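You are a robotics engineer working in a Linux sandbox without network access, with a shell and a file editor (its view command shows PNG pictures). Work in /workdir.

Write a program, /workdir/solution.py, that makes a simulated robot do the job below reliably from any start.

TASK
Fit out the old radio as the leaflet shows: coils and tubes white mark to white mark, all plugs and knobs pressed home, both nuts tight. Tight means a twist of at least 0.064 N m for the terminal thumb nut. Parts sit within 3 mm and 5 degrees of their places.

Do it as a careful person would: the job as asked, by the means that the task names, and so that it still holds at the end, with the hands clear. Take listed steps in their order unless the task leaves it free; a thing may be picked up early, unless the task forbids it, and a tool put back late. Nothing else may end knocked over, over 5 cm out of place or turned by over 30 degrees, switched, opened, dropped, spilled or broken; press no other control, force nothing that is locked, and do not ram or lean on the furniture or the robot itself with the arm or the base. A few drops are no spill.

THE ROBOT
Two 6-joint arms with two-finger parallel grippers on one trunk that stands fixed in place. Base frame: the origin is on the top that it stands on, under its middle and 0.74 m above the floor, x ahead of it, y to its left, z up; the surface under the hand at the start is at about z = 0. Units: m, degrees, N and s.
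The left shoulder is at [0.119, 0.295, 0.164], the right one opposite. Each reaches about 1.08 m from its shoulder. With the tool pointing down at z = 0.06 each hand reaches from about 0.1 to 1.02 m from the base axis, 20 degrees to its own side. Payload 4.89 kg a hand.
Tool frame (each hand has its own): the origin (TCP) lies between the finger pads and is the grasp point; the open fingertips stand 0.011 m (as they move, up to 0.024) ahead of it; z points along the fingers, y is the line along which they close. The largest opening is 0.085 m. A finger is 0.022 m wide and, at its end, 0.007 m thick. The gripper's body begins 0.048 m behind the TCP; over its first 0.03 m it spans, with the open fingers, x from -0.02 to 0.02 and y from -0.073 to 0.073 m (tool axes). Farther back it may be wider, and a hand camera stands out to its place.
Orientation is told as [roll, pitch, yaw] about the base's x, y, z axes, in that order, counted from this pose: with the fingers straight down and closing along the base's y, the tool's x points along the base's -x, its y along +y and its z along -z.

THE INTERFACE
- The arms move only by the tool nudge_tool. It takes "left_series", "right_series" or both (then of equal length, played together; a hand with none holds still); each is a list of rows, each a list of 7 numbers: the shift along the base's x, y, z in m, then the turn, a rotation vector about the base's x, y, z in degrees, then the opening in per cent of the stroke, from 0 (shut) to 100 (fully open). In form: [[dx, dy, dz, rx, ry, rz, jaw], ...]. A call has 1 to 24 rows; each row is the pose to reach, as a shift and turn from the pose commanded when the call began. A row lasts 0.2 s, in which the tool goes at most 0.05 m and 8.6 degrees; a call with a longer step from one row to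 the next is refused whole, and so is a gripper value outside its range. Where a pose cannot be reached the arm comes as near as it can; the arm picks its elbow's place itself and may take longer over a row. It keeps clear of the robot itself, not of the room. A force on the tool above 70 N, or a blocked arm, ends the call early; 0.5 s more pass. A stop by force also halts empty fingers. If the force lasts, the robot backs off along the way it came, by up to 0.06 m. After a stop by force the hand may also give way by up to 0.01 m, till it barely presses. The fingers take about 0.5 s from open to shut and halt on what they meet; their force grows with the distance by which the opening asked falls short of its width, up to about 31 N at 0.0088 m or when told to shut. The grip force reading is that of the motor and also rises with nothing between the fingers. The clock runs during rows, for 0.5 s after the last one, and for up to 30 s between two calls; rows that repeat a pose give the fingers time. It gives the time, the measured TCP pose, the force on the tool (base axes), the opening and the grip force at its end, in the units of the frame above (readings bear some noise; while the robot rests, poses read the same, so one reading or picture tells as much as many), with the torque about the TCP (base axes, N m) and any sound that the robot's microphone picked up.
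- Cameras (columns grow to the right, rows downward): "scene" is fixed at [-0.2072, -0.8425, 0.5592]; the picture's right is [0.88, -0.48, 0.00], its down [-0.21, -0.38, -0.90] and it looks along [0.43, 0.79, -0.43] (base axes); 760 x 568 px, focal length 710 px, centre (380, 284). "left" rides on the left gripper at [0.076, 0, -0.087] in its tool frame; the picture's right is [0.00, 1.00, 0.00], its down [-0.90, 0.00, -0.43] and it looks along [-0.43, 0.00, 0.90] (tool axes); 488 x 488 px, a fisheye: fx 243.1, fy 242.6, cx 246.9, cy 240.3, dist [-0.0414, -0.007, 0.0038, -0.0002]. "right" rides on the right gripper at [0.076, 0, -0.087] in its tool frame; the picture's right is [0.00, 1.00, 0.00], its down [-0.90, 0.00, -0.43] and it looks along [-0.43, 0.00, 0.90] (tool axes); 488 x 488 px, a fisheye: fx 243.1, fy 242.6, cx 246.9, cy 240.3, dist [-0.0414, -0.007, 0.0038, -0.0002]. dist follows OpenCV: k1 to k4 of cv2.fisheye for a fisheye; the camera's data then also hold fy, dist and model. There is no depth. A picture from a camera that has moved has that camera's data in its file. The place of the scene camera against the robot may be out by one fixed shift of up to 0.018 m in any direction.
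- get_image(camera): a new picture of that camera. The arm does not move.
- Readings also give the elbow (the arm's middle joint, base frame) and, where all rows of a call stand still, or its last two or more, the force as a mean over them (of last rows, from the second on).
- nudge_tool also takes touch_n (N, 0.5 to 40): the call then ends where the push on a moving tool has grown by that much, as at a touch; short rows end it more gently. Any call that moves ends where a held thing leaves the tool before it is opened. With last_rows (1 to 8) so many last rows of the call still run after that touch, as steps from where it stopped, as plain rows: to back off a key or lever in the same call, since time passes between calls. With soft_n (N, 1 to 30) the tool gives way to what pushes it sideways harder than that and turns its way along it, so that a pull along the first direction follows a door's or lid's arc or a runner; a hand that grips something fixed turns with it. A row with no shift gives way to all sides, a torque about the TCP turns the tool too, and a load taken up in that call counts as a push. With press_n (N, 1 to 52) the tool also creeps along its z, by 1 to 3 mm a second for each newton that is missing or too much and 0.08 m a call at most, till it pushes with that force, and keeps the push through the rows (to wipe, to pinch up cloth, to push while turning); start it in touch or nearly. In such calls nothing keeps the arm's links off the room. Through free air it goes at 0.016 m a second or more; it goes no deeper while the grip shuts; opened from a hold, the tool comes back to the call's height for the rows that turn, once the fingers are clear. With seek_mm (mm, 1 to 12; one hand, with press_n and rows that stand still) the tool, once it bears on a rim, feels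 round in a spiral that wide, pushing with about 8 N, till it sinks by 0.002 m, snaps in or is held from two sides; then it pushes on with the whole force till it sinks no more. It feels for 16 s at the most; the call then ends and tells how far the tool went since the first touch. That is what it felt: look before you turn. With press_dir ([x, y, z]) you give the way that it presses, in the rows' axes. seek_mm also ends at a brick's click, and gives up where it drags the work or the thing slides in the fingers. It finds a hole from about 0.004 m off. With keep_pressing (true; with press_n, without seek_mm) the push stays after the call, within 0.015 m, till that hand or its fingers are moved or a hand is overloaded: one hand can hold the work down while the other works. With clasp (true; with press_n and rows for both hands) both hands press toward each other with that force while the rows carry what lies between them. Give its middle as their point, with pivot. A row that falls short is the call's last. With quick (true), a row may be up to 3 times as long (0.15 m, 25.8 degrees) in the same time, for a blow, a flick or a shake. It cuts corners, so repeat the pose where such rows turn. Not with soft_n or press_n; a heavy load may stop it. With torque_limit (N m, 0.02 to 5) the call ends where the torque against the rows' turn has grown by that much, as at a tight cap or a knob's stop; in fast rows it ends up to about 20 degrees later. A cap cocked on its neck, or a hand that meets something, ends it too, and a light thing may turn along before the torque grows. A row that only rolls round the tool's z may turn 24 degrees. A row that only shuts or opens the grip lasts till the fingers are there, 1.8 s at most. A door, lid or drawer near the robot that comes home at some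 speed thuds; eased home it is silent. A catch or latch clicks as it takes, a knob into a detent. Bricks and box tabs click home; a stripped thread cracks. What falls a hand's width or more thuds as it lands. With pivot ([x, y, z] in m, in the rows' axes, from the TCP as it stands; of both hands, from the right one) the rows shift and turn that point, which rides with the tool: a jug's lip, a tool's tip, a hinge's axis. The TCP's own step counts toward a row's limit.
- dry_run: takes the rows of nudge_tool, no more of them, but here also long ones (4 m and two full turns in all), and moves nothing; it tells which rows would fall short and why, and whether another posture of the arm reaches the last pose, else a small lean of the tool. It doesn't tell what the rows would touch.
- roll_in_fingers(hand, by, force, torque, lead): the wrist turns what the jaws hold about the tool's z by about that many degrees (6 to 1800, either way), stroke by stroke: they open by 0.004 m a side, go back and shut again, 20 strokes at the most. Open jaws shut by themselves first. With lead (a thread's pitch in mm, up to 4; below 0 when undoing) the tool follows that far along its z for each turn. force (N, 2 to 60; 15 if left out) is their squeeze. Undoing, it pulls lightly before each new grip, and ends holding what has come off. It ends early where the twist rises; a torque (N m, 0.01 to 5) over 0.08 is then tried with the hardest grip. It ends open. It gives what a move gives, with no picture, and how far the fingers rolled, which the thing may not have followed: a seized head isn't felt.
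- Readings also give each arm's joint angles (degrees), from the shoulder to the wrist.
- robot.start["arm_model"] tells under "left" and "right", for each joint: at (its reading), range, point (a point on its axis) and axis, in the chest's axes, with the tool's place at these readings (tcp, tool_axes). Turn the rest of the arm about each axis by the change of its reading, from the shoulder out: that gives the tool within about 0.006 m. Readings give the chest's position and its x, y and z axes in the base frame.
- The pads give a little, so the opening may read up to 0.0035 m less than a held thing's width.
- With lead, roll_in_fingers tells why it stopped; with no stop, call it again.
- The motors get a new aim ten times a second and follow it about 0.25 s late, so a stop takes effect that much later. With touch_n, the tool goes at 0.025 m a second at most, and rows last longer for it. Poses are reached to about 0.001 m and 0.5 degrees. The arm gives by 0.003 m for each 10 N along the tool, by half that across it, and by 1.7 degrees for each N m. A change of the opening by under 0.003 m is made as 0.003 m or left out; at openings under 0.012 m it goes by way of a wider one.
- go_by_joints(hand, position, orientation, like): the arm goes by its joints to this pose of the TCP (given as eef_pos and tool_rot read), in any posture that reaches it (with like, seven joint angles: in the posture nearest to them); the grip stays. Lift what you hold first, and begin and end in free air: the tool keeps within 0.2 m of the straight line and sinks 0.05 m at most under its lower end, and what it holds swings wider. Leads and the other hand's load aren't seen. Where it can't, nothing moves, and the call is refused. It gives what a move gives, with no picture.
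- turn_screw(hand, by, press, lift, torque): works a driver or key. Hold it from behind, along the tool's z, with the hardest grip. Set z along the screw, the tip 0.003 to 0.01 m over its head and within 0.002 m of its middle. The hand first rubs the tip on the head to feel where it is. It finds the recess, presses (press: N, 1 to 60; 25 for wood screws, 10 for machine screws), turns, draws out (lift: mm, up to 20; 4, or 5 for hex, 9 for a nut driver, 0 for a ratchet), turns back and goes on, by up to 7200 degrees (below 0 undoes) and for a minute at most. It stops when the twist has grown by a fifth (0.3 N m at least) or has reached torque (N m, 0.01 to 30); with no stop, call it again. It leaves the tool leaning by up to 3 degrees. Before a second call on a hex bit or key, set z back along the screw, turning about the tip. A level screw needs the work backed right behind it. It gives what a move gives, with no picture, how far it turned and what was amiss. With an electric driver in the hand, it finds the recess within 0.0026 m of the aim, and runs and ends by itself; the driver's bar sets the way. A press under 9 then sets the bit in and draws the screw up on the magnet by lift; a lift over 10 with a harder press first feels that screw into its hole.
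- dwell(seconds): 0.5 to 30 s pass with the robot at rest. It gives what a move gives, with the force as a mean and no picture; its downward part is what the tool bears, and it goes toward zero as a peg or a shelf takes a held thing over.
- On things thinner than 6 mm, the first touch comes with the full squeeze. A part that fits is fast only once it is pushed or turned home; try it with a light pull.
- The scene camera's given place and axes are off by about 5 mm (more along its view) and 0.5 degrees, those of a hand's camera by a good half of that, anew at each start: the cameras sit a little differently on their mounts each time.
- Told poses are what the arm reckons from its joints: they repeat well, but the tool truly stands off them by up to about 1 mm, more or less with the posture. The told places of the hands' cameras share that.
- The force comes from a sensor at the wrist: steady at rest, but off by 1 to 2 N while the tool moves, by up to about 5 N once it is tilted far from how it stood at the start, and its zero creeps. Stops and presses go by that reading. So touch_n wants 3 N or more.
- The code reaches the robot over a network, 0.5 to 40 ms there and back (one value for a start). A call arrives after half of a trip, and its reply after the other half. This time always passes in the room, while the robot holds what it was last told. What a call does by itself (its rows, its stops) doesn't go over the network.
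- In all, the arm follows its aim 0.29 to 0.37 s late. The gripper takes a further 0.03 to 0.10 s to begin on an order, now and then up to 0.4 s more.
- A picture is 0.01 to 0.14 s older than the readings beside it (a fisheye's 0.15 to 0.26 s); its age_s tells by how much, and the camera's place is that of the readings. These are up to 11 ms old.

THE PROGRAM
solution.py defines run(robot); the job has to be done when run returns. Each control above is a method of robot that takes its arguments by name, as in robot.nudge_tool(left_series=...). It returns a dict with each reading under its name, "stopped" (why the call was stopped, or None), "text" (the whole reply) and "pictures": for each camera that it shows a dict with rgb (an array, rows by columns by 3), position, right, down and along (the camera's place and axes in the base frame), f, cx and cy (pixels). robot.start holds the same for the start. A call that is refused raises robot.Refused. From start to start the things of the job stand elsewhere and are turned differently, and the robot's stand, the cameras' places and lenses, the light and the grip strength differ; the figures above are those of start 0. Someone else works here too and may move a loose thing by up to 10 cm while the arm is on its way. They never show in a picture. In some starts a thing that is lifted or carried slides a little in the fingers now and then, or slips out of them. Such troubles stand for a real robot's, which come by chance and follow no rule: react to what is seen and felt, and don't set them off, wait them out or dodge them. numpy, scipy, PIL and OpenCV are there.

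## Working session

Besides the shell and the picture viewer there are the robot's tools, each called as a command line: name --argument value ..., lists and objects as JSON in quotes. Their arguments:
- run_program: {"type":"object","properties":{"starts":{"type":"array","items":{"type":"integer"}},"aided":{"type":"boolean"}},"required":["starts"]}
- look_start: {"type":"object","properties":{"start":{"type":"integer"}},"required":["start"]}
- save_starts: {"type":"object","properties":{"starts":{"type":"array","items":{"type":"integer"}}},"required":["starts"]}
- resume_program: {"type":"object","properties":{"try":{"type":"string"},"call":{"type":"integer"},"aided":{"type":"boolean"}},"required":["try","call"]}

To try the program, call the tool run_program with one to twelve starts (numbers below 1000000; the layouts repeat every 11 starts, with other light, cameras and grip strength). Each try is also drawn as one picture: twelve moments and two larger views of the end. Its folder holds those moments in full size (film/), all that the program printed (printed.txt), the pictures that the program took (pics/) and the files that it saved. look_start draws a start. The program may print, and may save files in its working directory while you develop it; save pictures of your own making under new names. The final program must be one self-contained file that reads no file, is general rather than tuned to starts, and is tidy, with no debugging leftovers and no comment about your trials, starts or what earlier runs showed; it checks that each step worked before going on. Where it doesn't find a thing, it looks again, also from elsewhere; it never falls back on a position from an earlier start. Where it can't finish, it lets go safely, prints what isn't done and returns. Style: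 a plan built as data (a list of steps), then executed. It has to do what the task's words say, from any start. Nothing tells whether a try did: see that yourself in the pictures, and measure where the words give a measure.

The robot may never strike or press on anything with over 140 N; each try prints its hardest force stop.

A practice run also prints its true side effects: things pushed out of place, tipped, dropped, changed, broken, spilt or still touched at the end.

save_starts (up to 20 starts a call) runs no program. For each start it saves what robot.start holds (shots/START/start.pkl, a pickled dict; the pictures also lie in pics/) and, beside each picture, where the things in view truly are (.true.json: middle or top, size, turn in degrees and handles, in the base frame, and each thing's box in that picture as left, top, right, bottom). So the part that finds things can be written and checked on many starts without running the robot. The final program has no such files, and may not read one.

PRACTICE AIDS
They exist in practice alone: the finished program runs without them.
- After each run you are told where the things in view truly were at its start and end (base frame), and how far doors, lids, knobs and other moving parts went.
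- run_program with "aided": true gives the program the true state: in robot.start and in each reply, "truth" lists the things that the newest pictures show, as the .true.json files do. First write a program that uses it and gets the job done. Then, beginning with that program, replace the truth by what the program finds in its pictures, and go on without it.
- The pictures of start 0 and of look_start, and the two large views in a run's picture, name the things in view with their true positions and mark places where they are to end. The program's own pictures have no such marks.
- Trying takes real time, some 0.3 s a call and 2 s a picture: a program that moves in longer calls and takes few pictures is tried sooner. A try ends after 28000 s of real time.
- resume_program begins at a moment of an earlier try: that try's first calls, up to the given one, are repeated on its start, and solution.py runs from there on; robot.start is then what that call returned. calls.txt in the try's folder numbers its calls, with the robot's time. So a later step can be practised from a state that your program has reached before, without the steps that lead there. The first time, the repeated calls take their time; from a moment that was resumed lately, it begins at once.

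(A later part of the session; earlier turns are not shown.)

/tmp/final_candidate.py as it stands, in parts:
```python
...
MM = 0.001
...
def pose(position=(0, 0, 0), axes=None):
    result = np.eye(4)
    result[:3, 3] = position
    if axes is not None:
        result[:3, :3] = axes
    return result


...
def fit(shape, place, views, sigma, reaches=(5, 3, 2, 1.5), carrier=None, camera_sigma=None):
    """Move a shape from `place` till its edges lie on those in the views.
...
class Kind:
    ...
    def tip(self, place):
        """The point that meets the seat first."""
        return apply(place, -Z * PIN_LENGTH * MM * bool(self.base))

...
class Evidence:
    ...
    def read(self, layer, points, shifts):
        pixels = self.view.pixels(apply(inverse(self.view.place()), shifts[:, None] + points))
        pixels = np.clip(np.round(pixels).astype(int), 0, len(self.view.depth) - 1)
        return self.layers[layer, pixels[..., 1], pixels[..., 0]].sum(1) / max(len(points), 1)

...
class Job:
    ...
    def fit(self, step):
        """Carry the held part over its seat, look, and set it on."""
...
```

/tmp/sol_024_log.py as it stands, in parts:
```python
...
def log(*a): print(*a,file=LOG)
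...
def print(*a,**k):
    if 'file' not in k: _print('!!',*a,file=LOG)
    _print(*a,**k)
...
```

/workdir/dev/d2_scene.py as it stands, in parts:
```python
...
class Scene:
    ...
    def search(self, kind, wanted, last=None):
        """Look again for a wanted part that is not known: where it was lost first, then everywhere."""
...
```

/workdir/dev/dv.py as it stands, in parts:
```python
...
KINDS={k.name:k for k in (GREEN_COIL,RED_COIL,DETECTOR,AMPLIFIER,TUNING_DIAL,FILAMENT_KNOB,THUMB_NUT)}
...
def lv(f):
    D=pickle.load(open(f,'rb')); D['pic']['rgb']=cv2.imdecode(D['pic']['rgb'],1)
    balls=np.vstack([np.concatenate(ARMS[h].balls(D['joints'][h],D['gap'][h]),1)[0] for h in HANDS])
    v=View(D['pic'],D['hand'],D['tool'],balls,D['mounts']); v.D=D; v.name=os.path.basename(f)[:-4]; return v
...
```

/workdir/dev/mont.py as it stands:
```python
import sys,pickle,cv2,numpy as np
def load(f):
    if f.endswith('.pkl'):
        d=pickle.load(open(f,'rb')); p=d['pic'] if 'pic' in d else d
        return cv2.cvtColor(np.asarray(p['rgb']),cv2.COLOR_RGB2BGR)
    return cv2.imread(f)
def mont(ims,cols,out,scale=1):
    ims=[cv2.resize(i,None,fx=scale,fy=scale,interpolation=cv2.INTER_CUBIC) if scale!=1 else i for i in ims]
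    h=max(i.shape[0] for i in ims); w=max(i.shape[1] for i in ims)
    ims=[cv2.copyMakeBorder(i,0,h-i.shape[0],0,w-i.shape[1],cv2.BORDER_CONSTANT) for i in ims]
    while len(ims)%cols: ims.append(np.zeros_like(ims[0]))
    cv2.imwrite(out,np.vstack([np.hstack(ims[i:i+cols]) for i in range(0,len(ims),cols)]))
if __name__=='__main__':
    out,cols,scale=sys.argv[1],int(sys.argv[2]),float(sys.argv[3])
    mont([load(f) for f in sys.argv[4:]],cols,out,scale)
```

View /tmp/g104.png

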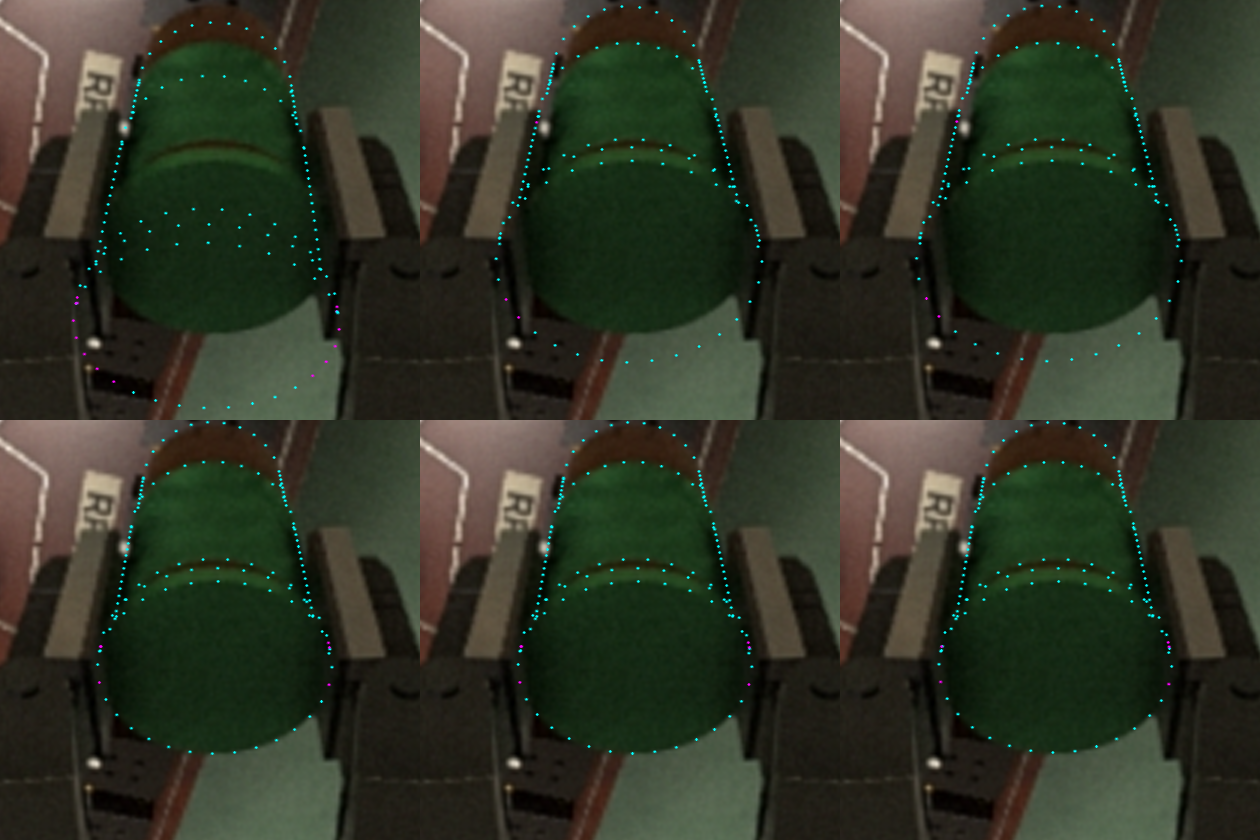

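```bash
cd /workdir; cat > dev/t_axial.py <<'E'
import sys,re; sys.path.insert(0,'/workdir/dev')
from dv import *
from multiprocessing import Pool
def one(run):
    L=open(f'/workdir/runs/{run}/log.txt').read().split('\n'); out=[]
    for i,l in enumerate(L):
        w=l.split()
        if len(w)>2 and w[1]=='fit.look' and w[2]=='IMG':
            v=lv(f'/workdir/runs/{run}/v/{int(w[0]):04d}.pkl'); h,k,g,st=v.D['hold']; kind=KINDS[k]
            if not kind.base: continue
            fs=[fit(kind.shape,g@pose(Z*s*MM),[v],[0.003]*3+[4,4,0],(9,6,4,3,2,1.5),h)[:2] for s in (0,-6,-12,6)]
            home=snap=first=None; seek=False; bad=''
            for m in L[i+1:i+40]:
                if m.startswith('=====') or 'IMG' in m: break
                if 'home tool' in m: home=np.array(eval(m.split('home tool')[1]))
                if 'seek_mm' in m: seek=True
                if m.startswith('!!'): bad=m[-30:]
                if 'push.feel' in m and first is None: first=np.array(eval(re.search(r'\[[^\]]*\]',m)[0]))
                if 'sink.press ' in m: snap=np.array(eval(re.search(r'\[[^\]]*\]',m)[0]))
            out.append((run,int(w[0]),k,[(s,(kind.tip(r)-kind.tip(g))*1000) for r,s in fs],home,first,snap,seek,bad))
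    return out
if __name__=='__main__':
    runs=sorted(d for d in os.listdir('/workdir/runs') if os.path.exists(f'/workdir/runs/{d}/log.txt') and os.path.exists(f'/workdir/runs/{d}/v') and d[:3]>='016')
    R=[r for o in Pool(8).map(one,runs) for r in o]; pickle.dump(R,open('/tmp/axial.pkl','wb')); print(len(runs),len(R))
E
python3 dev/t_axial.py; cat > /tmp/ax2.py <<'E'
import pickle,numpy as np
np.set_printoptions(suppress=True,precision=1)
R=pickle.load(open('/tmp/axial.pkl','rb'))
for run,n,k,fs,home,first,snap,seek,bad in R:
    b=int(np.argmax([s for s,_ in fs]))
    odd=home is not None and first is not None and abs(first[2]-home[2]-13.5)>2.5
    if abs(fs[b][1][2])>2.5 or abs(fs[0][1][2])>2.5 or odd or seek or bad:
        print(run,n,k[:9],'0: %.2f'%fs[0][0],fs[0][1],'best',b,'%.2f'%fs[b][0],fs[b][1],'touch',None if first is None else round(first[2]-home[2],1),'end',None if snap is None else snap-home,'SEEK' if seek else '',bad)
t=[first[2]-home[2] for run,n,k,fs,home,first,snap,seek,bad in R if first is not None]; print(np.percentile(t,[0,5,25,50,75,95,100]))
E
python3 /tmp/ax2.py
```

```text
59 302
016_start33 101 green coi 0: 0.62 [ 0.5 -0.3 -0.3] best 3 0.62 [ 0.7 -0.3 -0.5] touch 10.2 end [-0.8 -0.9 -0.1]  
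016_start33 162 red coil 0: 0.63 [-4.2  0.8  0. ] best 0 0.63 [-4.2  0.8  0. ] touch 14.4 end [-0.4 -0.8 -4.5] SEEK 
016_start33 233 detector  0: 0.71 [ 1.6 -0.4 -4.1] best 3 0.71 [ 1.5 -0.4 -4.8] touch 11.9 end [-0.4  0.4 -0.5]  
016_start33 292 amplifier 0: 0.61 [ 1.2 -0.2 -2.7] best 3 0.63 [ 1.5 -0.6 -4.2] touch 12.3 end [-0.2 -0.1  0.9]  
016_start33 352 amplifier 0: 0.62 [ 1.9 -4.6 -2.3] best 0 0.62 [ 1.9 -4.6 -2.3] touch None end None  5: it has moved in the fingers
016_start33 383 amplifier 0: 0.60 [ 1.6  0.5 -1.6] best 0 0.60 [ 1.6  0.5 -1.6] touch 10.8 end [ 0.  -0.7  1.1]  
016_start33 446 amplifier 0: 0.60 [ 1.8  0.3 -3.1] best 0 0.60 [ 1.8  0.3 -3.1] touch 12.2 end [ 1.6  0.8 -1. ]  
016_start34 178 red coil 0: 0.45 [-0.4 -1.4 -0.8] best 0 0.45 [-0.4 -1.4 -0.8] touch 9.9 end [-0.4  0.1  0.1]  
016_start34 302 amplifier 0: 0.51 [0.4 0.8 0.1] best 1 0.52 [-0.4  0.8  4. ] touch 12.3 end [-0.4  0.2  1.6]  
016_start34 363 amplifier 0: 0.53 [ 1.2  0.5 -3.3] best 0 0.53 [ 1.2  0.5 -3.3] touch 12.7 end [-0.3 -0.2  1.2]  
016_start34 425 amplifier 0: 0.46 [-2.3  1.  -2.2] best 1 0.49 [ 1.9 -1.6  3.4] touch 11.7 end [-0.4 -0.5  1.7]  
016_start35 120 green coi 0: 0.64 [ 0.8 -0.7  0.1] best 0 0.64 [ 0.8 -0.7  0.1] touch 9.4 end [-0.3 -0.8  1.7]  
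016_start35 256 detector  0: 0.58 [ 1.1 -0.2 -1.4] best 3 0.58 [ 1.6 -0.  -3.5] touch 12.3 end [ 0.5 -0.2  1.1]  
016_start35 378 amplifier 0: 0.63 [ 1.9  0.7 -1.7] best 3 0.63 [ 1.6  0.6 -2.6] touch 13.1 end [ 0.2 -0.5  2. ]  
016_start36 162 red coil 0: 0.55 [-0.  -0.3  0.9] best 0 0.55 [-0.  -0.3  0.9] touch 9.6 end [-0.5 -0.7  1.6]  
016_start36 223 detector  0: 0.55 [ 1.8  0.1 -3.7] best 0 0.55 [ 1.8  0.1 -3.7] touch 9.0 end [ 0.1 -0.7  1.5]  
016_start36 283 amplifier 0: 0.55 [ 1.2 -0.3 -1.7] best 3 0.58 [ 1.9 -0.6 -3.7] touch 12.0 end [-0.3 -0.5  2.7]  
016_start36 408 amplifier 0: 0.46 [ 0.8  1.8 -2. ] best 0 0.46 [ 0.8  1.8 -2. ] touch 10.1 end [-0.4  0.4  1.9]  
016_start37 225 detector  0: 0.53 [ 1.4  0.  -3.2] best 3 0.54 [ 1.7  0.2 -4.4] touch 12.1 end [0.1 0.1 0.7]  
016_start37 305 amplifier 0: 0.67 [ 2.1  0.6 -2.7] best 3 0.67 [ 1.9  0.6 -3.7] touch 11.8 end [ 0.2 -0.1  1.1]  
016_start37 382 amplifier 0: 0.66 [ 0.9  0.4 -1.8] best 0 0.66 [ 0.9  0.4 -1.8] touch 10.9 end [ 0.  -0.1  1.6]  
016_start37 464 amplifier 0: 0.53 [ 1.   0.1 -1.3] best 3 0.56 [ 1.8 -0.1 -3.2] touch 12.1 end [-0.5  0.5  1.1]  
016_start39 149 green coi 0: 0.69 [ 0.5 -0.3  1.1] best 1 0.70 [ 0.3 -0.2  1.3] touch 9.8 end [-0.1  0.3  1.7]  
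016_start39 273 detector  0: 0.56 [ 0.8  0.3 -3.6] best 0 0.56 [ 0.8  0.3 -3.6] touch 12.0 end [-0.3  0.5  0.7]  
016_start39 397 amplifier 0: 0.63 [ 5.5  0.9 -0.9] best 0 0.63 [ 5.5  0.9 -0.9] touch 14.9 end [-0.2 -1.8  1.3] SEEK 
016_start39 463 amplifier 0: 0.67 [ 1.8  0.5 -2.6] best 3 0.67 [ 1.7  0.5 -3.1] touch 13.3 end [ 0.2 -0.1  1.9]  
016_start40 102 green coi 0: 0.42 [ 6.1 -5.4 -0.1] best 1 0.44 [ 4.2 -6.3  5.3] touch 13.3 end [-1.9  0.5 13.4] SEEK  1: it does not go on its seat
016_start40 146 green coi 0: 0.42 [ 8.4 -4.5 -4.8] best 0 0.42 [ 8.4 -4.5 -4.8] touch 13.4 end [-3.3 -0.9 13.4] SEEK  1: it does not go on its seat
016_start40 190 green coi 0: 0.35 [ 8.3 -3.3 -5.4] best 1 0.36 [ 5.  -5.7  4.6] touch 13.8 end [-3.7  0.8 13.8] SEEK  1: it does not go on its seat
016_start40 234 green coi 0: 0.23 [ 5.7 -2.5 -2.6] best 1 0.40 [ 5.1 -6.   3.6] touch 13.7 end [-3.7 -0.4 13.6] SEEK  1: it does not go on its seat
016_start40 278 green coi 0: 0.25 [ 3.1 -3.1 -0.2] best 2 0.42 [ 3.6 -5.8  9.1] touch 13.6 end [-3.  -0.6 13.5] SEEK  1: it does not go on its seat
016_start40 322 green coi 0: 0.45 [ 6.1 -5.7  0.1] best 0 0.45 [ 6.1 -5.7  0.1] touch 13.3 end [-2.   1.8 13.2] SEEK  1: it does not go on its seat
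016_start40 366 green coi 0: 0.30 [ 3.9 -2.8 -4.7] best 1 0.44 [ 5.5 -5.2  3.9] touch 13.6 end [-2.4  1.6 13.4] SEEK  1: it does not go on its seat
016_start40 410 green coi 0: 0.40 [ 6.3 -5.5  0.8] best 0 0.40 [ 6.3 -5.5  0.8] touch 13.7 end [-12.2  -0.8  13.5] SEEK  1: it does not go on its seat
016_start40 454 green coi 0: 0.29 [2.  1.  1.6] best 1 0.33 [ 2.1 -0.2  5.1] touch 13.8 end [-1.9  0.2 13.8] SEEK  1: it does not go on its seat
016_start40 498 green coi 0: 0.30 [0.3 1.3 0.8] best 2 0.32 [-0.1  0.9 10.8] touch 13.1 end [-2.3  0.4 13.4] SEEK ne: amplifier tube in socket 6
016_start41 102 green coi 0: 0.53 [ 0.9  1.1 -1.3] best 3 0.53 [ 2.3  0.7 -5.6] touch 11.9 end [0.3 0.  0.2]  
016_start41 163 red coil 0: 0.56 [ 3.4 -0.1 -1.7] best 3 0.58 [ 5.  -0.1 -6.3] touch 14.3 end [ 0.5 -0.8  0.7] SEEK 
016_start41 229 detector  0: 0.62 [ 1.9  0.2 -3.2] best 3 0.63 [ 2.   0.2 -3.9] touch 10.4 end [-0.2 -0.7  1.1]  
016_start41 291 amplifier 0: 0.65 [ 3.  -0.7 -2.6] best 3 0.65 [ 2.8 -0.7 -3.3] touch 11.9 end [ 0.  -0.4  1.5]  
016_start42 101 green coi 0: 0.28 [ 2.2  0.5 -0.5] best 2 0.37 [ 2.1 -6.9 10.7] touch 14.1 end [-1.6  0.6 12.2] SEEK  1: it does not go on its seat
016_start42 145 green coi 0: 0.29 [1.6 0.3 0.5] best 0 0.29 [1.6 0.3 0.5] touch 13.5 end [-1.3 -4.  11.3] SEEK  1: it does not go on its seat
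016_start42 189 green coi 0: 0.28 [ 2.2  0.5 -0.4] best 0 0.28 [ 2.2  0.5 -0.4] touch 13.7 end [-10.5  -5.2  13.2] SEEK  1: it does not go on its seat
016_start42 233 green coi 0: 0.30 [1.7 1.2 0.8] best 1 0.30 [-0.  -0.6  6. ] touch 13.7 end [-11.    0.3  13.1] SEEK  1: it does not go on its seat
016_start42 277 green coi 0: 0.32 [0.6 1.9 0.7] best 0 0.32 [0.6 1.9 0.7] touch 13.5 end [-14.1  -0.1  11.6] SEEK  1: it does not go on its seat
016_start42 323 green coi 0: 0.33 [0.9 1.8 0.4] best 1 0.35 [1.1 1.6 5.8] touch 13.5 end [-2.1 -4.1 11.8] SEEK  1: it does not go on its seat
016_start42 367 green coi 0: 0.42 [2.7 2.3 0.8] best 0 0.42 [2.7 2.3 0.8] touch None end None  1: it has moved in the fingers
016_start42 400 green coi 0: 0.38 [1.  2.8 0.1] best 1 0.38 [1.2 2.6 5.1] touch 14.0 end [-9.3 -3.3 13.7] SEEK  1: it does not go on its seat
016_start42 444 green coi 0: 0.37 [-0.9  4.3 -0.5] best 2 0.37 [-1.2  3.4 11.3] touch None end None  1: it has moved in the fingers
016_start42 476 green coi 0: 0.38 [-1.   4.2 -0.8] best 2 0.39 [-0.4  3.2 10.9] touch 13.0 end [-2.1 -1.  12.9] SEEK ne: amplifier tube in socket 6
016_start43 228 detector  0: 0.66 [ 1.3  0.8 -3.3] best 3 0.66 [ 1.4  0.8 -3.7] touch 11.7 end [0.2 0.3 0. ]  
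016_start43 307 amplifier 0: 0.59 [ 1.9 -0.  -2.8] best 3 0.59 [ 1.9 -0.1 -3.3] touch 10.4 end [ 0.2 -0.1  0.9]  
016_start43 431 amplifier 0: 0.60 [ 1.5  0.8 -3.4] best 3 0.62 [ 1.6  0.8 -4.2] touch 12.0 end [ 0.  -0.1  0.8]  
017_start44 98 amplifier 0: 0.68 [ 0.1 -4.6 -3. ] best 0 0.68 [ 0.1 -4.6 -3. ] touch None end None  2: it has moved in the fingers
017_start44 128 amplifier 0: 0.61 [ 3.5 -0.1  2. ] best 0 0.61 [ 3.5 -0.1  2. ] touch 19.0 end [ 1.4 -0.4  4.1] SEEK  2: it does not go on its seat
017_start44 170 amplifier 0: 0.68 [ 4.6  0.3 -1.1] best 0 0.68 [ 4.6  0.3 -1.1] touch 17.0 end [ 0.8 10.2  8.5] SEEK  2: it does not go on its seat
017_start44 235 amplifier 0: 0.63 [ 0.3  0.5 -2.5] best 1 0.64 [-0.7  0.9  1.4] touch 8.5 end [-0.1 -0.8  0.5]  
017_start44 293 amplifier 0: 0.59 [-2.4 -2.9 -0.9] best 0 0.59 [-2.4 -2.9 -0.9] touch 14.6 end [-1.9 -0.3  0.9] SEEK 
017_start44 372 amplifier 0: 0.62 [ 1.1  3.1 -2.5] best 3 0.63 [ 1.9  3.1 -4.8] touch 13.3 end [-3.2  3.2 11.8] SEEK  5: it does not go on its seat
017_start44 416 amplifier 0: 0.63 [ 2.6  0.6 -3. ] best 3 0.64 [ 2.6  0.1 -3.5] touch 8.0 end [-0.2  1.1  0.6]  
017_start45 99 green coi 0: 0.62 [-5.2 -0.6  1.1] best 0 0.62 [-5.2 -0.6  1.1] touch 15.8 end [-1.6  2.2  2.8] SEEK 
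017_start45 162 amplifier 0: 0.58 [ 1.   0.2 -1.3] best 3 0.60 [ 1.9  0.3 -4. ] touch 12.5 end [ 0.1 -0.5  2.5]  
017_start46 100 amplifier 0: 0.55 [ 1.1  0.3 -0.4] best 3 0.57 [ 2.   0.5 -2.6] touch 12.7 end [0.4 0.6 2. ]  
017_start46 235 amplifier 0: 0.54 [ 2.7 -4.5 -0.9] best 0 0.54 [ 2.7 -4.5 -0.9] touch None end None  5: it has moved in the fingers
017_start46 266 amplifier 0: 0.51 [ 0.7  1.1 -0. ] best 3 0.55 [ 2.2 -0.6 -3.4] touch 9.9 end [0.5 0.3 1.9]  
017_start50 159 amplifier 0: 0.53 [ 0.9 -0.7 -1.6] best 3 0.53 [ 1.7 -1.  -7. ] touch 10.5 end [ 0.5 -0.7  1. ]  
017_start52 98 amplifier 0: 0.55 [ 1.5 -3.5 -1.8] best 0 0.55 [ 1.5 -3.5 -1.8] touch None end None  6: it has moved in the fingers
017_start53 98 amplifier 0: 0.43 [ 1.   1.3 -1.3] best 3 0.51 [ 3.5 -1.6 -3.4] touch 10.9 end [-0.2 -0.2  1.5]  
017_start53 157 amplifier 0: 0.45 [ 1.6  0.2 -1.7] best 1 0.47 [0.9 1.2 4.9] touch 12.5 end [-0.3 -0.1  2. ]  
017_start54 99 green coi 0: 0.60 [ 6.2 -0.4 -0.1] best 0 0.60 [ 6.2 -0.4 -0.1] touch 14.0 end [ 0.1 -0.4  0.6] SEEK 
017_start54 166 detector  0: 0.63 [ 1.8 -0.1 -3.3] best 0 0.63 [ 1.8 -0.1 -3.3] touch 10.1 end [0.5 0.  0.4]  
018_start55 159 green coi 0: 0.50 [-2.6  0.8  0.4] best 0 0.50 [-2.6  0.8  0.4] touch 14.9 end [ 0.4 -1.3 -4.6] SEEK 
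018_start55 274 red coil 0: 0.58 [ 0.2 -0.   0. ] best 3 0.58 [ 0.3 -0.  -0.3] touch 10.6 end [0.4 0.4 0.1]  
018_start55 396 detector  0: 0.59 [ 2.5 -4.1 -6.2] best 0 0.59 [ 2.5 -4.1 -6.2] touch 14.4 end [ 0.  -0.7  2. ]  
018_start55 456 amplifier 0: 0.60 [-4.6 -4.7 -0.5] best 3 0.60 [-3.1 -5.  -4.8] touch 19.4 end [ 1.7  0.5 11.5] SEEK  2: it does not go on its seat
018_start55 499 amplifier 0: 0.54 [-0.7 -0.9 -0.6] best 0 0.54 [-0.7 -0.9 -0.6] touch 16.0 end [-1.3 -2.7  0.5] SEEK 
018_start55 564 amplifier 0: 0.57 [ 0.7 -0.7 -0.8] best 3 0.58 [ 2.3 -0.8 -3.8] touch 11.8 end [-0.5 -0.6  0.7]  
018_start55 625 amplifier 0: 0.55 [ 2.3 -0.4 -3. ] best 0 0.55 [ 2.3 -0.4 -3. ] touch 11.3 end [0.4 0.3 0.8]  
018_start56 169 green coi 0: 0.60 [-0.2  0.5 -1.7] best 1 0.61 [ 0.   0.3 -0.9] touch 8.1 end [-0.4  0.5  0.3]  
018_start56 275 red coil 0: 0.46 [ 0.5  1.5 -2.7] best 1 0.51 [ 0.3  0.6 -0.4] touch 8.5 end [ 0.1 -0.4  0.4]  
018_start56 396 amplifier 0: 0.59 [ 1.8  1.1 -2.2] best 3 0.61 [ 1.9  0.9 -4.2] touch 10.5 end [-0.1  0.2  0.8]  
018_start56 457 amplifier 0: 0.60 [ 1.7  1.2 -3.1] best 3 0.60 [ 1.2  1.2 -4.2] touch 10.1 end [-0.2  0.1  0.3]  
018_start56 565 amplifier 0: 0.61 [ 1.7  0.3 -4.6] best 0 0.61 [ 1.7  0.3 -4.6] touch 9.8 end [-0.3  0.3  0.2]  
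018_start57 352 detector  0: 0.73 [ 1.5  0.7 -4. ] best 3 0.74 [ 1.4  0.7 -4.6] touch 12.0 end [-0.2  0.4  0.6]  
018_start57 499 amplifier 0: 0.52 [ 1.7 -0.1 -1.7] best 1 0.55 [-0.7  0.2  3.5] touch 13.5 end [0.3 0.8 2. ]  
018_start57 609 amplifier 0: 0.56 [ 2.4  0.4 -1.8] best 0 0.56 [ 2.4  0.4 -1.8] touch 13.9 end [2.7 2.3 4.9] SEEK  6: it does not go on its seat
018_start57 656 amplifier 0: 0.57 [ 0.7  2.7 -2.5] best 3 0.57 [ 0.9  2.7 -3.6] touch 12.3 end [0.4 1.  0.8]  
018_start58 240 detector  0: 0.60 [ 1.7  0.3 -3.5] best 3 0.61 [ 1.6 -0.  -4.4] touch 7.9 end [ 0.4 -0.6  0.1]  
018_start58 418 amplifier 0: 0.65 [ 1.6 -0.2 -3.5] best 3 0.67 [ 1.6 -0.2 -4.8] touch 7.6 end [0.3 0.1 0. ]  
018_start58 555 amplifier 0: 0.71 [ 1.   0.  -3.1] best 3 0.74 [ 1.8  0.  -5.4] touch 9.9 end [-0.5  0.2  0.3]  
019_start58 113 red coil 0: 0.70 [ 0.7  0.2 -0.7] best 0 0.70 [ 0.7  0.2 -0.7] touch 9.9 end [0.  0.6 0.1]  
020_start59 98 green coi 0: 0.58 [-0.1 -0.2 -0.4] best 3 0.59 [ 0.2 -0.2 -0.8] touch 8.2 end [-0.1 -0.1  0.4]  
020_start59 159 red coil 0: 0.66 [ 0.2  0.1 -0.6] best 3 0.67 [ 0.4  0.  -1. ] touch 10.4 end [-0.3 -0.3 -0.1]  
020_start59 218 detector  0: 0.58 [ 0.9  0.5 -3.3] best 3 0.63 [ 1.6  0.3 -5.6] touch 8.1 end [-0.3 -0.1  0.4]  
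020_start59 298 amplifier 0: 0.66 [ 1.6  0.7 -3.1] best 0 0.66 [ 1.6  0.7 -3.1] touch 8.9 end [ 0.1 -0.3  0.7]  
020_start59 371 amplifier 0: 0.63 [ 1.   0.9 -3.2] best 3 0.65 [ 1.6  0.4 -5. ] touch 11.1 end [ 0.1 -0.6  0.7]  
020_start59 444 amplifier 0: 0.57 [ 2.2  0.1 -3.1] best 3 0.58 [ 2.2  0.1 -4.1] touch 10.9 end [-0.2 -0.3  0.4]  
020_start60 239 detector  0: 0.64 [ 1.9 -0.6 -3.6] best 3 0.66 [ 2. -0. -5.] touch 11.2 end [ 0.6 -0.3 -0.9]  
020_start60 299 amplifier 0: 0.67 [ 1.6  0.8 -2.8] best 3 0.68 [ 1.6  0.8 -3.3] touch 8.8 end [-0.5 -0.1  1.5]  
020_start60 359 amplifier 0: 0.60 [ 2.3  0.2 -2.5] best 3 0.60 [ 2.2  0.2 -3. ] touch 12.5 end [-0.2  0.8  1.3]  
020_start60 453 amplifier 0: 0.62 [ 1.5  0.2 -2.2] best 3 0.62 [ 1.1  0.2 -3.7] touch 12.2 end [-1.3 -1.5  1.5]  
020_start61 218 detector  0: 0.63 [ 0.8  1.  -4.2] best 3 0.66 [ 1.1  0.9 -5.6] touch 7.5 end [-0.1 -0.1 -0.5]  
020_start61 277 amplifier 0: 0.53 [ 1.7  0.6 -2.5] best 3 0.54 [ 1.4  0.6 -3.4] touch 14.4 end [-1.1  0.5  2.5]  
020_start61 338 amplifier 0: 0.50 [ 3.9 -1.2 -1.9] best 3 0.50 [ 1.3 -1.9 -5.8] touch 15.9 end [ 2.3 -0.5 13.6] SEEK  5: it does not go on its seat
020_start61 381 amplifier 0: 0.49 [ 3.8  0.8 -1.9] best 0 0.49 [ 3.8  0.8 -1.9] touch 15.4 end [-2.7  2.2  0.9] SEEK 
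020_start62 219 detector  0: 0.64 [ 0.9  0.2 -4.3] best 3 0.67 [ 0.9 -0.  -4.9] touch 12.7 end [-0.1  0.1 -0.5]  
020_start62 280 amplifier 0: 0.66 [ 1.9  0.9 -2.8] best 0 0.66 [ 1.9  0.9 -2.8] touch 10.2 end [ 0.3 -0.4  0.9]  
020_start62 342 amplifier 0: 0.55 [ 3.3  1.6 -3.4] best 3 0.55 [ 3.3  1.6 -4. ] touch 11.9 end [ 1.7 -0.3 -0.1]  
020_start62 407 amplifier 0: 0.60 [ 0.5 -0.1 -1.9] best 3 0.62 [ 1.1  0.2 -4.1] touch 11.7 end [-0.1  0.5  0.3]  
020_start63 100 green coi 0: 0.55 [-1.7 -1.9 -0.8] best 1 0.60 [-1.6 -2.2  0.9] touch 10.8 end [0.1 1.  1.7]  
020_start63 199 red coil 0: 0.61 [ 0.5 -0.3 -1.2] best 0 0.61 [ 0.5 -0.3 -1.2] touch 9.5 end [-0.3 -0.4 -0.3]  
020_start63 259 detector  0: 0.60 [ 0.9  0.9 -2.1] best 3 0.61 [ 2.1  0.2 -5. ] touch 11.4 end [-0.8 -0.4  0. ]  
020_start63 319 amplifier 0: 0.59 [ 2.  -0.1 -3.2] best 3 0.60 [ 2.1  0.  -4.3] touch 8.3 end [0.3 0.1 0.4]  
020_start63 403 amplifier 0: 0.54 [ 3.3 -0.9 -3.5] best 0 0.54 [ 3.3 -0.9 -3.5] touch 14.1 end [-0.7 -0.5  0.7] SEEK 
020_start63 466 amplifier 0: 0.60 [ 1.3 -0.1 -1.7] best 3 0.61 [ 1.9 -0.  -4.2] touch 12.0 end [-0.6  0.   0.5]  
020_start64 99 green coi 0: 0.51 [ 4.7 -1.9  0.6] best 0 0.51 [ 4.7 -1.9  0.6] touch 14.9 end [ 0.2 -0.8  1.4] SEEK 
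020_start64 166 red coil 0: 0.43 [ 1.   0.1 -2.8] best 3 0.53 [ 2.9 -0.4 -7.9] touch 11.5 end [ 0.  -0.5  1. ]  
020_start64 229 detector  0: 0.48 [-5.8  2.6 -0.3] best 3 0.56 [-5.9  2.2 -6.6] touch 20.5 end [ 0.8 -1.3 49.3] SEEK 
020_start64 474 amplifier 0: 0.60 [ 1.7  0.8 -2.8] best 0 0.60 [ 1.7  0.8 -2.8] touch 12.9 end [-0.6  0.8  1.7]  
020_start65 222 detector  0: 0.54 [ 1.5  0.4 -3.1] best 0 0.54 [ 1.5  0.4 -3.1] touch 12.4 end [-0.5 -0.5  0.8]  
020_start65 297 amplifier 0: 0.60 [ 1.2  0.7 -2.7] best 3 0.61 [ 1.5  0.5 -3.8] touch 9.1 end [ 0.5 -0.1  1.3]  
020_start65 357 amplifier 0: 0.61 [ 1.7 -0.4 -2.8] best 0 0.61 [ 1.7 -0.4 -2.8] touch 12.1 end [-0.1  0.3  0.8]  
020_start65 417 amplifier 0: 0.68 [ 0.5  0.3 -1.1] best 3 0.69 [ 1.1  0.3 -3.1] touch 12.7 end [-0.2  0.3  1.3]  
020_start66 99 green coi 0: 0.70 [ 0.4 -0.2 -0.8] best 3 0.70 [ 0.5 -0.2 -1. ] touch 8.7 end [-0.7 -0.8  0.5]  
020_start66 158 red coil 0: 0.63 [0.4 0.4 0.1] best 0 0.63 [0.4 0.4 0.1] touch 10.5 end [-0.3  0.9  1.1]  
020_start66 219 detector  0: 0.65 [ 2.  -0.3 -1.9] best 3 0.67 [ 2.  -0.1 -2.9] touch 10.7 end [-0.1  0.4  0.8]  
020_start66 276 amplifier 0: 0.66 [ 1.7 -0.5 -2.7] best 0 0.66 [ 1.7 -0.5 -2.7] touch 10.8 end [-0.6 -0.4  1.6]  
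020_start66 334 amplifier 0: 0.61 [ 0.8  0.4 -0.8] best 1 0.62 [0.2 0.3 1.3] touch 8.7 end [ 0.6 -0.5  1.2]  
020_start66 392 amplifier 0: 0.62 [ 2.  -0.6 -3.7] best 3 0.62 [ 1.9 -0.5 -4.5] touch 8.5 end [-0.5  0.6  0.6]  
020_start67 99 green coi 0: 0.53 [ 1.4 -0.9  0. ] best 0 0.53 [ 1.4 -0.9  0. ] touch 10.6 end [-0.2 -0.2  1. ]  
020_start67 158 red coil 0: 0.50 [ 0.6 -0.2  0.7] best 0 0.50 [ 0.6 -0.2  0.7] touch 10.9 end [ 0.2 -0.1  1. ]  
020_start67 219 detector  0: 0.52 [-0.4  0.6 -1. ] best 3 0.66 [ 1.5  0.1 -4.1] touch 12.1 end [-0.1 -0.2  0.8]  
020_start67 397 amplifier 0: 0.45 [-0.5  1.2 -1.4] best 1 0.47 [ 0.1 -1.5  3.2] touch 9.9 end [ 0.  -0.6  1.7]  
020_start68 100 green coi 0: 0.66 [ 0.8 -0.2  0.2] best 3 0.66 [ 1.  -0.2 -0.1] touch 9.1 end [-0.4 -0.8  0.8]  
020_start68 230 detector  0: 0.65 [ 1.7  0.2 -3.4] best 0 0.65 [ 1.7  0.2 -3.4] touch 10.4 end [ 0.5 -0.2  0.1]  
020_start68 288 amplifier 0: 0.66 [ 1.1  0.  -3.4] best 0 0.66 [ 1.1  0.  -3.4] touch 11.0 end [-0.4 -0.6  1.1]  
020_start68 348 amplifier 0: 0.57 [ 1.2  0.3 -2.9] best 3 0.57 [ 1.4 -1.3 -7.5] touch 10.5 end [ 0.2 -0.5  1.2]  
020_start68 406 amplifier 0: 0.64 [ 1.7 -0.5 -3.1] best 3 0.65 [ 1.8 -0.5 -3.9] touch 11.6 end [0.3 0.1 0.3]  
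020_start69 99 green coi 0: 0.65 [ 0.3  0.1 -0.3] best 0 0.65 [ 0.3  0.1 -0.3] touch 8.6 end [-0.4 -0.4  0.9]  
020_start69 158 red coil 0: 0.58 [ 0.5 -0.4 -0.3] best 0 0.58 [ 0.5 -0.4 -0.3] touch 10.0 end [-0.5 -0.6  0.9]  
020_start69 217 detector  0: 0.62 [ 2.   0.4 -3.5] best 3 0.62 [ 1.8  0.1 -4.7] touch 11.9 end [ 0.5 -0.4  0.7]  
020_start69 275 amplifier 0: 0.63 [ 0.8  0.3 -1.6] best 3 0.65 [ 1.3  0.4 -3. ] touch 8.9 end [-0.2 -0.6  1.5]  
020_start69 395 amplifier 0: 0.56 [ 1.9  0.6 -2.6] best 0 0.56 [ 1.9  0.6 -2.6] touch 12.6 end [0.3 0.5 1.1]  
022_start63 87 red coil 0: 0.58 [ 0.5 -0.  -1. ] best 0 0.58 [ 0.5 -0.  -1. ] touch 7.9 end [-0.5 -0.2  0.1]  !! True
023_start64 75 amplifier 0: 0.59 [ 1.1  1.2 -3.3] best 3 0.60 [ 2.5 -1.2 -4.1] touch 11.9 end [0.2 0.4 0.5]  !! True
024_start70 237 red coil 0: 0.57 [ 3.4  2.5 -0.6] best 0 0.57 [ 3.4  2.5 -0.6] touch 10.2 end [0.4 1.5 0.2]  
024_start70 303 detector  0: 0.57 [ 0.6  0.2 -2.3] best 0 0.57 [ 0.6  0.2 -2.3] touch 10.6 end [0.1 0.  1.2]  
024_start70 369 amplifier 0: 0.66 [ 1.   0.4 -2.5] best 3 0.67 [ 1.2  0.6 -3.4] touch 11.8 end [-0.6 -0.3  2.1]  
024_start70 451 amplifier 0: 0.59 [ 1.1  0.2 -1.4] best 0 0.59 [ 1.1  0.2 -1.4] touch 9.7 end [ 0.1 -0.4  2.1]  
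024_start70 669 amplifier 0: 0.52 [ 1.8  0.1 -2.1] best 3 0.53 [ 1.1  0.3 -3.7] touch 13.4 end [0.  0.  1.7]  
024_start71 186 red coil 0: 0.64 [ 0.2  0.1 -0.2] best 0 0.64 [ 0.2  0.1 -0.2] touch 8.9 end [-0.3  0.5  0.7]  
024_start71 255 detector  0: 0.62 [ 2.4 -0.2 -4.2] best 3 0.62 [ 2.3 -0.  -4.8] touch 11.5 end [ 0.  -0.2 -0.1]  
024_start71 323 amplifier 0: 0.61 [ 1.9  1.1 -3.1] best 3 0.62 [ 1.8  1.  -3.8] touch 11.0 end [ 0.3 -0.1  1.1]  
024_start71 389 amplifier 0: 0.56 [ 2.2  0.2 -2.3] best 0 0.56 [ 2.2  0.2 -2.3] touch 14.8 end [-0.4  0.2  1.6] SEEK 
024_start71 500 amplifier 0: 0.56 [ 0.8 -0.1 -2.3] best 3 0.57 [ 1.  -0.2 -3.9] touch 10.9 end [-1.  -0.5  1.5]  
024_start72 117 green coi 0: 0.62 [-0.3  0.1 -0. ] best 0 0.62 [-0.3  0.1 -0. ] touch 9.1 end [0.3 0.3 0.4]  
024_start72 250 detector  0: 0.63 [ 0.3  0.8 -2.4] best 3 0.66 [ 1.   0.5 -4.7] touch 11.5 end [0.2 0.3 0.3]  
024_start72 315 amplifier 0: 0.69 [ 1.1  0.3 -2.8] best 3 0.70 [ 1.5  0.4 -4.2] touch 10.8 end [ 0.5 -0.1  0.6]  
024_start72 383 amplifier 0: 0.51 [ 2.9 -2.  -1.7] best 0 0.51 [ 2.9 -2.  -1.7] touch 14.3 end [ 1.9 -2.6 12.3] SEEK  5: it does not go on its seat
024_start72 430 amplifier 0: 0.57 [ 2.1 -0.5 -2.7] best 3 0.59 [ 2.  -0.3 -5.1] touch 11.9 end [-0.3 -0.1  1.7]  
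024_start72 496 amplifier 0: 0.57 [ 0.7  0.1 -2. ] best 3 0.59 [ 1.5  0.2 -4.5] touch 11.0 end [-0.1 -0.2  0.9]  
024_start73 186 red coil 0: 0.53 [ 0.8 -0.  -0.2] best 0 0.53 [ 0.8 -0.  -0.2] touch 8.9 end [-0.4 -0.7  0.9]  
024_start73 250 detector  0: 0.57 [ 1.2  0.5 -3.7] best 0 0.57 [ 1.2  0.5 -3.7] touch 8.2 end [-0.1  0.1 -0.4]  
024_start73 317 amplifier 0: 0.56 [ 1.4  0.8 -2.1] best 3 0.57 [ 1.8  0.2 -4.3] touch 12.3 end [ 0.1 -0.1  1.3]  
024_start73 385 amplifier 0: 0.47 [ 2.6  0.5 -2.6] best 3 0.47 [ 2.   0.5 -3.5] touch 12.3 end [ 0.1 -0.3  1. ]  
024_start73 454 amplifier 0: 0.61 [ 0.8 -0.  -1. ] best 3 0.61 [ 1.5  0.4 -2.9] touch 11.0 end [0.4 0.1 0.9]  
024_start74 185 red coil 0: 0.54 [-0.1 -1.7  0.6] best 0 0.54 [-0.1 -1.7  0.6] touch 15.0 end [-0.7 -5.5 11.8] SEEK  3: it does not go on its seat
024_start74 303 detector  0: 0.53 [ 1.9 -0.1 -3.2] best 3 0.53 [ 2.1 -0.1 -4. ] touch 12.7 end [-0.7  0.5 -1.5] SEEK 
024_start74 374 amplifier 0: 0.52 [ 2.5 -0.9 -2. ] best 3 0.54 [ 2.7 -0.5 -3.6] touch 13.0 end [-0.3 -0.5  1.6]  
024_start74 439 amplifier 0: 0.54 [ 3.2 -1.1 -1.6] best 3 0.54 [ 3.  -1.1 -2.7] touch 15.5 end [-0.2  0.7  1. ]  
024_start74 506 amplifier 0: 0.49 [ 1.5  0.7 -0.1] best 0 0.49 [ 1.5  0.7 -0.1] touch 10.5 end [-0.9  0.2  1.4]  
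024_start75 117 green coi 0: 0.61 [ 0.4 -0.1  0.5] best 3 0.62 [ 0.6 -0.1  0.1] touch 9.8 end [-0.3 -0.1  0.9]  
024_start75 257 detector  0: 0.69 [ 1.1  0.3 -3.3] best 3 0.71 [ 1.2  0.2 -4. ] touch 12.0 end [ 0.4 -0.2  0.6]  
024_start75 391 amplifier 0: 0.60 [ 0.4  0.2 -0.7] best 3 0.60 [ 1.   0.3 -2.7] touch 12.8 end [-0.8 -0.7  1.5]  
024_start76 117 green coi 0: 0.48 [ 0.4  0.3 -1.8] best 3 0.49 [ 2.8 -1.  -6.6] touch 10.3 end [0. 0. 1.]  
024_start76 186 red coil 0: 0.59 [-0.4  0.1 -0.8] best 3 0.68 [ 0.7  0.2 -0.1] touch 8.9 end [-0.3 -0.4  1.1]  
024_start76 255 detector  0: 0.70 [ 1.2  0.  -3.5] best 3 0.71 [ 1.3  0.  -4.2] touch 8.6 end [ 0.2 -0.1  0.8]  
024_start76 339 amplifier 0: 0.60 [ 0.7  0.2 -1.8] best 3 0.62 [ 1.7  0.2 -5. ] touch 8.8 end [0.6 0.1 1.2]  
024_start76 405 amplifier 0: 0.65 [ 1.5 -0.4 -2.7] best 0 0.65 [ 1.5 -0.4 -2.7] touch 10.5 end [-0.7 -0.3  0.7]  
024_start76 472 amplifier 0: 0.69 [ 0.4  0.1 -2.5] best 0 0.69 [ 0.4  0.1 -2.5] touch 9.9 end [-0.2  0.   0.6]  
024_start77 183 red coil 0: 0.62 [ 0.4  0.5 -0. ] best 0 0.62 [ 0.4  0.5 -0. ] touch 9.3 end [-0.6  0.4  1.2]  
024_start77 252 detector  0: 0.66 [ 1.7 -0.2 -2.6] best 3 0.67 [ 2. -0. -4.] touch 11.8 end [0.3 0.1 0.6]  
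024_start77 314 amplifier 0: 0.64 [ 1.5 -0.1 -2.5] best 3 0.65 [ 1.6 -0.1 -3.4] touch 12.2 end [-0.2 -0.9  2. ]  
024_start77 378 amplifier 0: 0.60 [ 0.6  0.3 -0.4] best 3 0.61 [ 1.8  0.3 -3.1] touch 10.7 end [ 0.  -0.7  1.2]  
024_start77 446 amplifier 0: 0.63 [ 2.3 -0.3 -2.7] best 0 0.63 [ 2.3 -0.3 -2.7] touch 8.8 end [ 0.4 -0.9  1.4]  
024_start78 247 detector  0: 0.51 [ 0.3  0.9 -2.5] best 3 0.57 [ 2.1  0.5 -6.9] touch 13.4 end [ 0.8 -1.3 11.8] SEEK  4: it does not go on its seat
024_start78 293 detector  0: 0.56 [ 0.9  0.6 -4.5] best 3 0.58 [ 1.6  0.3 -6.8] touch 12.0 end [ 0.2 -0.4  0.6]  
024_start78 359 amplifier 0: 0.55 [ 1.9  1.  -3.4] best 3 0.56 [ 1.9  1.  -4.2] touch 11.1 end [-0.9 -0.2  1.1]  
024_start78 425 amplifier 0: 0.57 [ 1.5  0.9 -2.6] best 3 0.60 [ 1.6  0.7 -4.3] touch 9.9 end [ 0.2 -0.1  0.4]  
024_start78 491 amplifier 0: 0.49 [ 1.8  0.5 -2.2] best 0 0.49 [ 1.8  0.5 -2.2] touch 14.0 end [ 4.   0.2 12.2] SEEK  6: it does not go on its seat
024_start78 535 amplifier 0: 0.61 [-0.  -0.3 -3.2] best 0 0.61 [-0.  -0.3 -3.2] touch 14.2 end [ 1.3 -1.1  5.7] SEEK  6: it does not go on its seat
024_start79 117 green coi 0: 0.65 [ 0.4  0.4 -0.4] best 0 0.65 [ 0.4  0.4 -0.4] touch 8.4 end [-0.5 -1.3  0.6]  
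024_start79 259 detector  0: 0.57 [ 0.7 -0.  -2.5] best 0 0.57 [ 0.7 -0.  -2.5] touch 9.4 end [-0.2 -0.2  0.2]  
024_start79 323 amplifier 0: 0.56 [-1.3 -2.8 -0.6] best 0 0.56 [-1.3 -2.8 -0.6] touch 15.3 end [ 0.4 -1.1  2.7] SEEK 
024_start79 393 amplifier 0: 0.58 [ 3.  -0.7 -2.8] best 0 0.58 [ 3.  -0.7 -2.8] touch 10.9 end [-0.2 -0.1  1.1]  
024_start79 457 amplifier 0: 0.61 [ 1.8  0.  -2.3] best 3 0.62 [ 2.2  0.1 -3.5] touch 13.3 end [0.6 0.6 0.4]  
024_start80 116 green coi 0: 0.67 [ 1.  -1.4  0.7] best 3 0.68 [ 1.1 -1.4  0.5] touch 15.8 end [ 1.9 -0.5  2. ] SEEK 
024_start80 186 red coil 0: 0.58 [-0.4 -0.  -0.6] best 0 0.58 [-0.4 -0.  -0.6] touch 9.1 end [-0.1 -0.1  1.2]  
024_start80 252 detector  0: 0.63 [ 1.5  0.2 -3.3] best 3 0.63 [ 1.5  0.1 -3.7] touch 10.7 end [ 0.  -0.4  1.3]  
024_start80 316 amplifier 0: 0.62 [ 1.   0.1 -1.8] best 3 0.63 [ 1.5 -0.1 -3.3] touch 12.3 end [-0.4 -0.4  1.6]  
024_start84 118 green coi 0: 0.67 [ 0.8 -0.4 -0.6] best 0 0.67 [ 0.8 -0.4 -0.6] touch 10.5 end [-0.3 -0.1  0.7]  
024_start84 186 red coil 0: 0.67 [ 0.5  0.  -0. ] best 0 0.67 [ 0.5  0.  -0. ] touch 9.3 end [-0.6 -0.3  1.3]  
024_start84 250 detector  0: 0.67 [ 0.9 -0.2 -4.5] best 3 0.68 [ 1.  -0.3 -5.4] touch 9.7 end [-0.2  0.5  0.8]  
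024_start84 317 amplifier 0: 0.62 [ 1.6  1.3 -1.8] best 3 0.64 [ 2.1 -0.4 -3.1] touch 13.6 end [-0.2 -0.8  2.3]  
024_start84 385 amplifier 0: 0.62 [ 2.1 -0.2 -2.6] best 3 0.62 [ 2.1 -0.2 -3.2] touch 13.4 end [ 0.  -0.5  2.3]  
024_start84 452 amplifier 0: 0.60 [ 1.2  0.6 -3.1] best 3 0.63 [ 1.7  0.8 -4.8] touch 12.2 end [0.2 0.3 0.8]  
025_start70 169 green coi 0: 0.51 [-2.5 -3.1 -0.5] best 0 0.51 [-2.5 -3.1 -0.5] touch 12.6 end [0.9 0.7 8.2] SEEK  1: it does not go on its seat
025_start70 216 green coi 0: 0.57 [-0.   0.1  0.3] best 3 0.57 [0.1 0.1 0.1] touch 9.3 end [-1.  -0.4  1.4]  
025_start70 350 detector  0: 0.55 [ 0.8  0.3 -2.4] best 0 0.55 [ 0.8  0.3 -2.4] touch 10.9 end [-0.4 -0.6  0.7]  
025_start70 416 amplifier 0: 0.64 [ 1.   0.5 -1.4] best 3 0.66 [ 1.5  0.4 -3. ] touch 12.4 end [-0.5 -0.8  2. ]  
025_start70 626 amplifier 0: 0.58 [ 2.4  0.1 -3.3] best 3 0.58 [ 2.3  0.2 -3.9] touch 12.0 end [-0.2  0.3  0.5]  
025_start71 120 green coi 0: 0.59 [ 0.6 -0.3 -0.8] best 0 0.59 [ 0.6 -0.3 -0.8] touch 10.9 end [-0.6 -0.8 -0.1]  
025_start71 186 red coil 0: 0.66 [ 0.1  0.3 -0.2] best 0 0.66 [ 0.1  0.3 -0.2] touch 10.5 end [-0.7  1.   0.9]  
025_start71 254 detector  0: 0.54 [ 2.  -0.9 -3.3] best 3 0.59 [ 2.3 -0.4 -5.3] touch 10.8 end [ 0.9 -0.2  0.1]  
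025_start71 321 amplifier 0: 0.59 [ 1.5 -0.3 -3.8] best 0 0.59 [ 1.5 -0.3 -3.8] touch 12.5 end [ 0.7 -0.1  1.5]  
025_start71 387 amplifier 0: 0.59 [ 2.1  0.6 -3.4] best 0 0.59 [ 2.1  0.6 -3.4] touch 13.1 end [-0.4 -0.7  1.7]  
025_start71 507 amplifier 0: 0.67 [ 1.8  0.2 -3.1] best 0 0.67 [ 1.8  0.2 -3.1] touch 10.8 end [-0.7 -0.7  1.2]  
025_start81 252 detector  0: 0.65 [ 1.4 -0.3 -3.8] best 3 0.66 [ 1.6 -0.2 -4.6] touch 11.9 end [ 1.  -0.2  0. ]  
025_start81 318 amplifier 0: 0.64 [ 1.6  0.3 -2.7] best 3 0.65 [ 1.8  0.2 -3.6] touch 12.8 end [-0.4 -0.5  1.3]  
025_start81 400 amplifier 0: 0.63 [ 0.5  0.5 -1.9] best 0 0.63 [ 0.5  0.5 -1.9] touch 10.6 end [-0.4 -0.2  0.6]  
025_start81 482 amplifier 0: 0.56 [ 1.1  0.3 -2.2] best 3 0.57 [ 1.8  0.4 -4.1] touch 10.7 end [0.3 0.1 0.7]  
025_start82 186 red coil 0: 0.51 [-0.1  0.3 -1.7] best 3 0.61 [ 0.2  0.1 -0.8] touch 9.9 end [-0.4  1.   0.3]  
025_start82 255 detector  0: 0.59 [ 1.6 -0.2 -3.9] best 3 0.61 [ 1.2 -0.1 -4.5] touch 11.5 end [-0.5  0.  -0.4]  
025_start82 323 amplifier 0: 0.65 [ 1.  -0.  -2.2] best 3 0.67 [ 1.6  0.2 -3.8] touch 8.6 end [-0.2 -0.3  1.2]  
025_start82 389 amplifier 0: 0.67 [ 0.2  0.2 -1.1] best 3 0.69 [ 0.9  0.3 -3.7] touch 11.8 end [-0.4  0.   0.7]  
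025_start82 492 amplifier 0: 0.62 [ 1.5 -0.1 -3. ] best 0 0.62 [ 1.5 -0.1 -3. ] touch 11.9 end [-0.6 -0.7  1. ]  
025_start83 117 green coi 0: 0.55 [-0.6 -0.1 -0.2] best 3 0.55 [-0.2 -0.3 -0.8] touch 8.7 end [-0.1  0.3  0.5]  
025_start83 184 red coil 0: 0.67 [ 0.5  0.2 -0.7] best 0 0.67 [ 0.5  0.2 -0.7] touch 8.3 end [-0.5 -0.4  0.5]  
025_start83 250 detector  0: 0.51 [ 0.1  0.7 -2.9] best 0 0.51 [ 0.1  0.7 -2.9] touch 13.2 end [ 0.1 -0.1 -0.2] SEEK 
025_start83 319 amplifier 0: 0.63 [ 2.1  0.5 -2.2] best 0 0.63 [ 2.1  0.5 -2.2] touch 9.8 end [-0.2 -0.1  1.9]  
025_start83 387 amplifier 0: 0.61 [ 1.8  0.3 -2.5] best 0 0.61 [ 1.8  0.3 -2.5] touch 10.0 end [-0.1  0.1  1.7]  
025_start83 453 amplifier 0: 0.60 [ 1.3  0.2 -2.3] best 3 0.61 [ 1.5  0.3 -3.3] touch 10.4 end [-0.4 -0.1  1.8]  
025_start85 118 green coi 0: 0.63 [ 0.6  0.2 -1.1] best 0 0.63 [ 0.6  0.2 -1.1] touch 10.7 end [ 0.3  0.4 -0.5]  
025_start85 185 red coil 0: 0.63 [ 1.2  0.6 -1.2] best 0 0.63 [ 1.2  0.6 -1.2] touch 10.9 end [ 0.4 -1.2 -0.7]  
025_start85 252 detector  0: 0.57 [ 1.6  1.  -3.4] best 0 0.57 [ 1.6  1.  -3.4] touch 7.8 end [-0.4  0.1 -0.1]  
025_start85 319 amplifier 0: 0.64 [ 1.1  0.  -2.2] best 3 0.65 [ 1.8  0.2 -4.1] touch 12.0 end [-0.9 -0.1  0.6]  
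025_start85 383 amplifier 0: 0.56 [ 2.4  2.5 -3.1] best 0 0.56 [ 2.4  2.5 -3.1] touch 12.5 end [-0.5  0.3 -0.8] SEEK 
025_start85 452 amplifier 0: 0.55 [ 1.9 -0.3 -3. ] best 3 0.58 [ 2.  -0.4 -4.4] touch 11.7 end [-0.1  0.4  0.7]  
028_start104 120 green coi 0: 0.55 [ 0.5 -2.3 -4.1] best 2 0.60 [-2.6 -1.1  7.5] touch 21.7 end [ 0.5 -0.4 37.2] SEEK !! True
[ 7.5  8.5 10.5 11.9 12.9 14.9 21.7]
```

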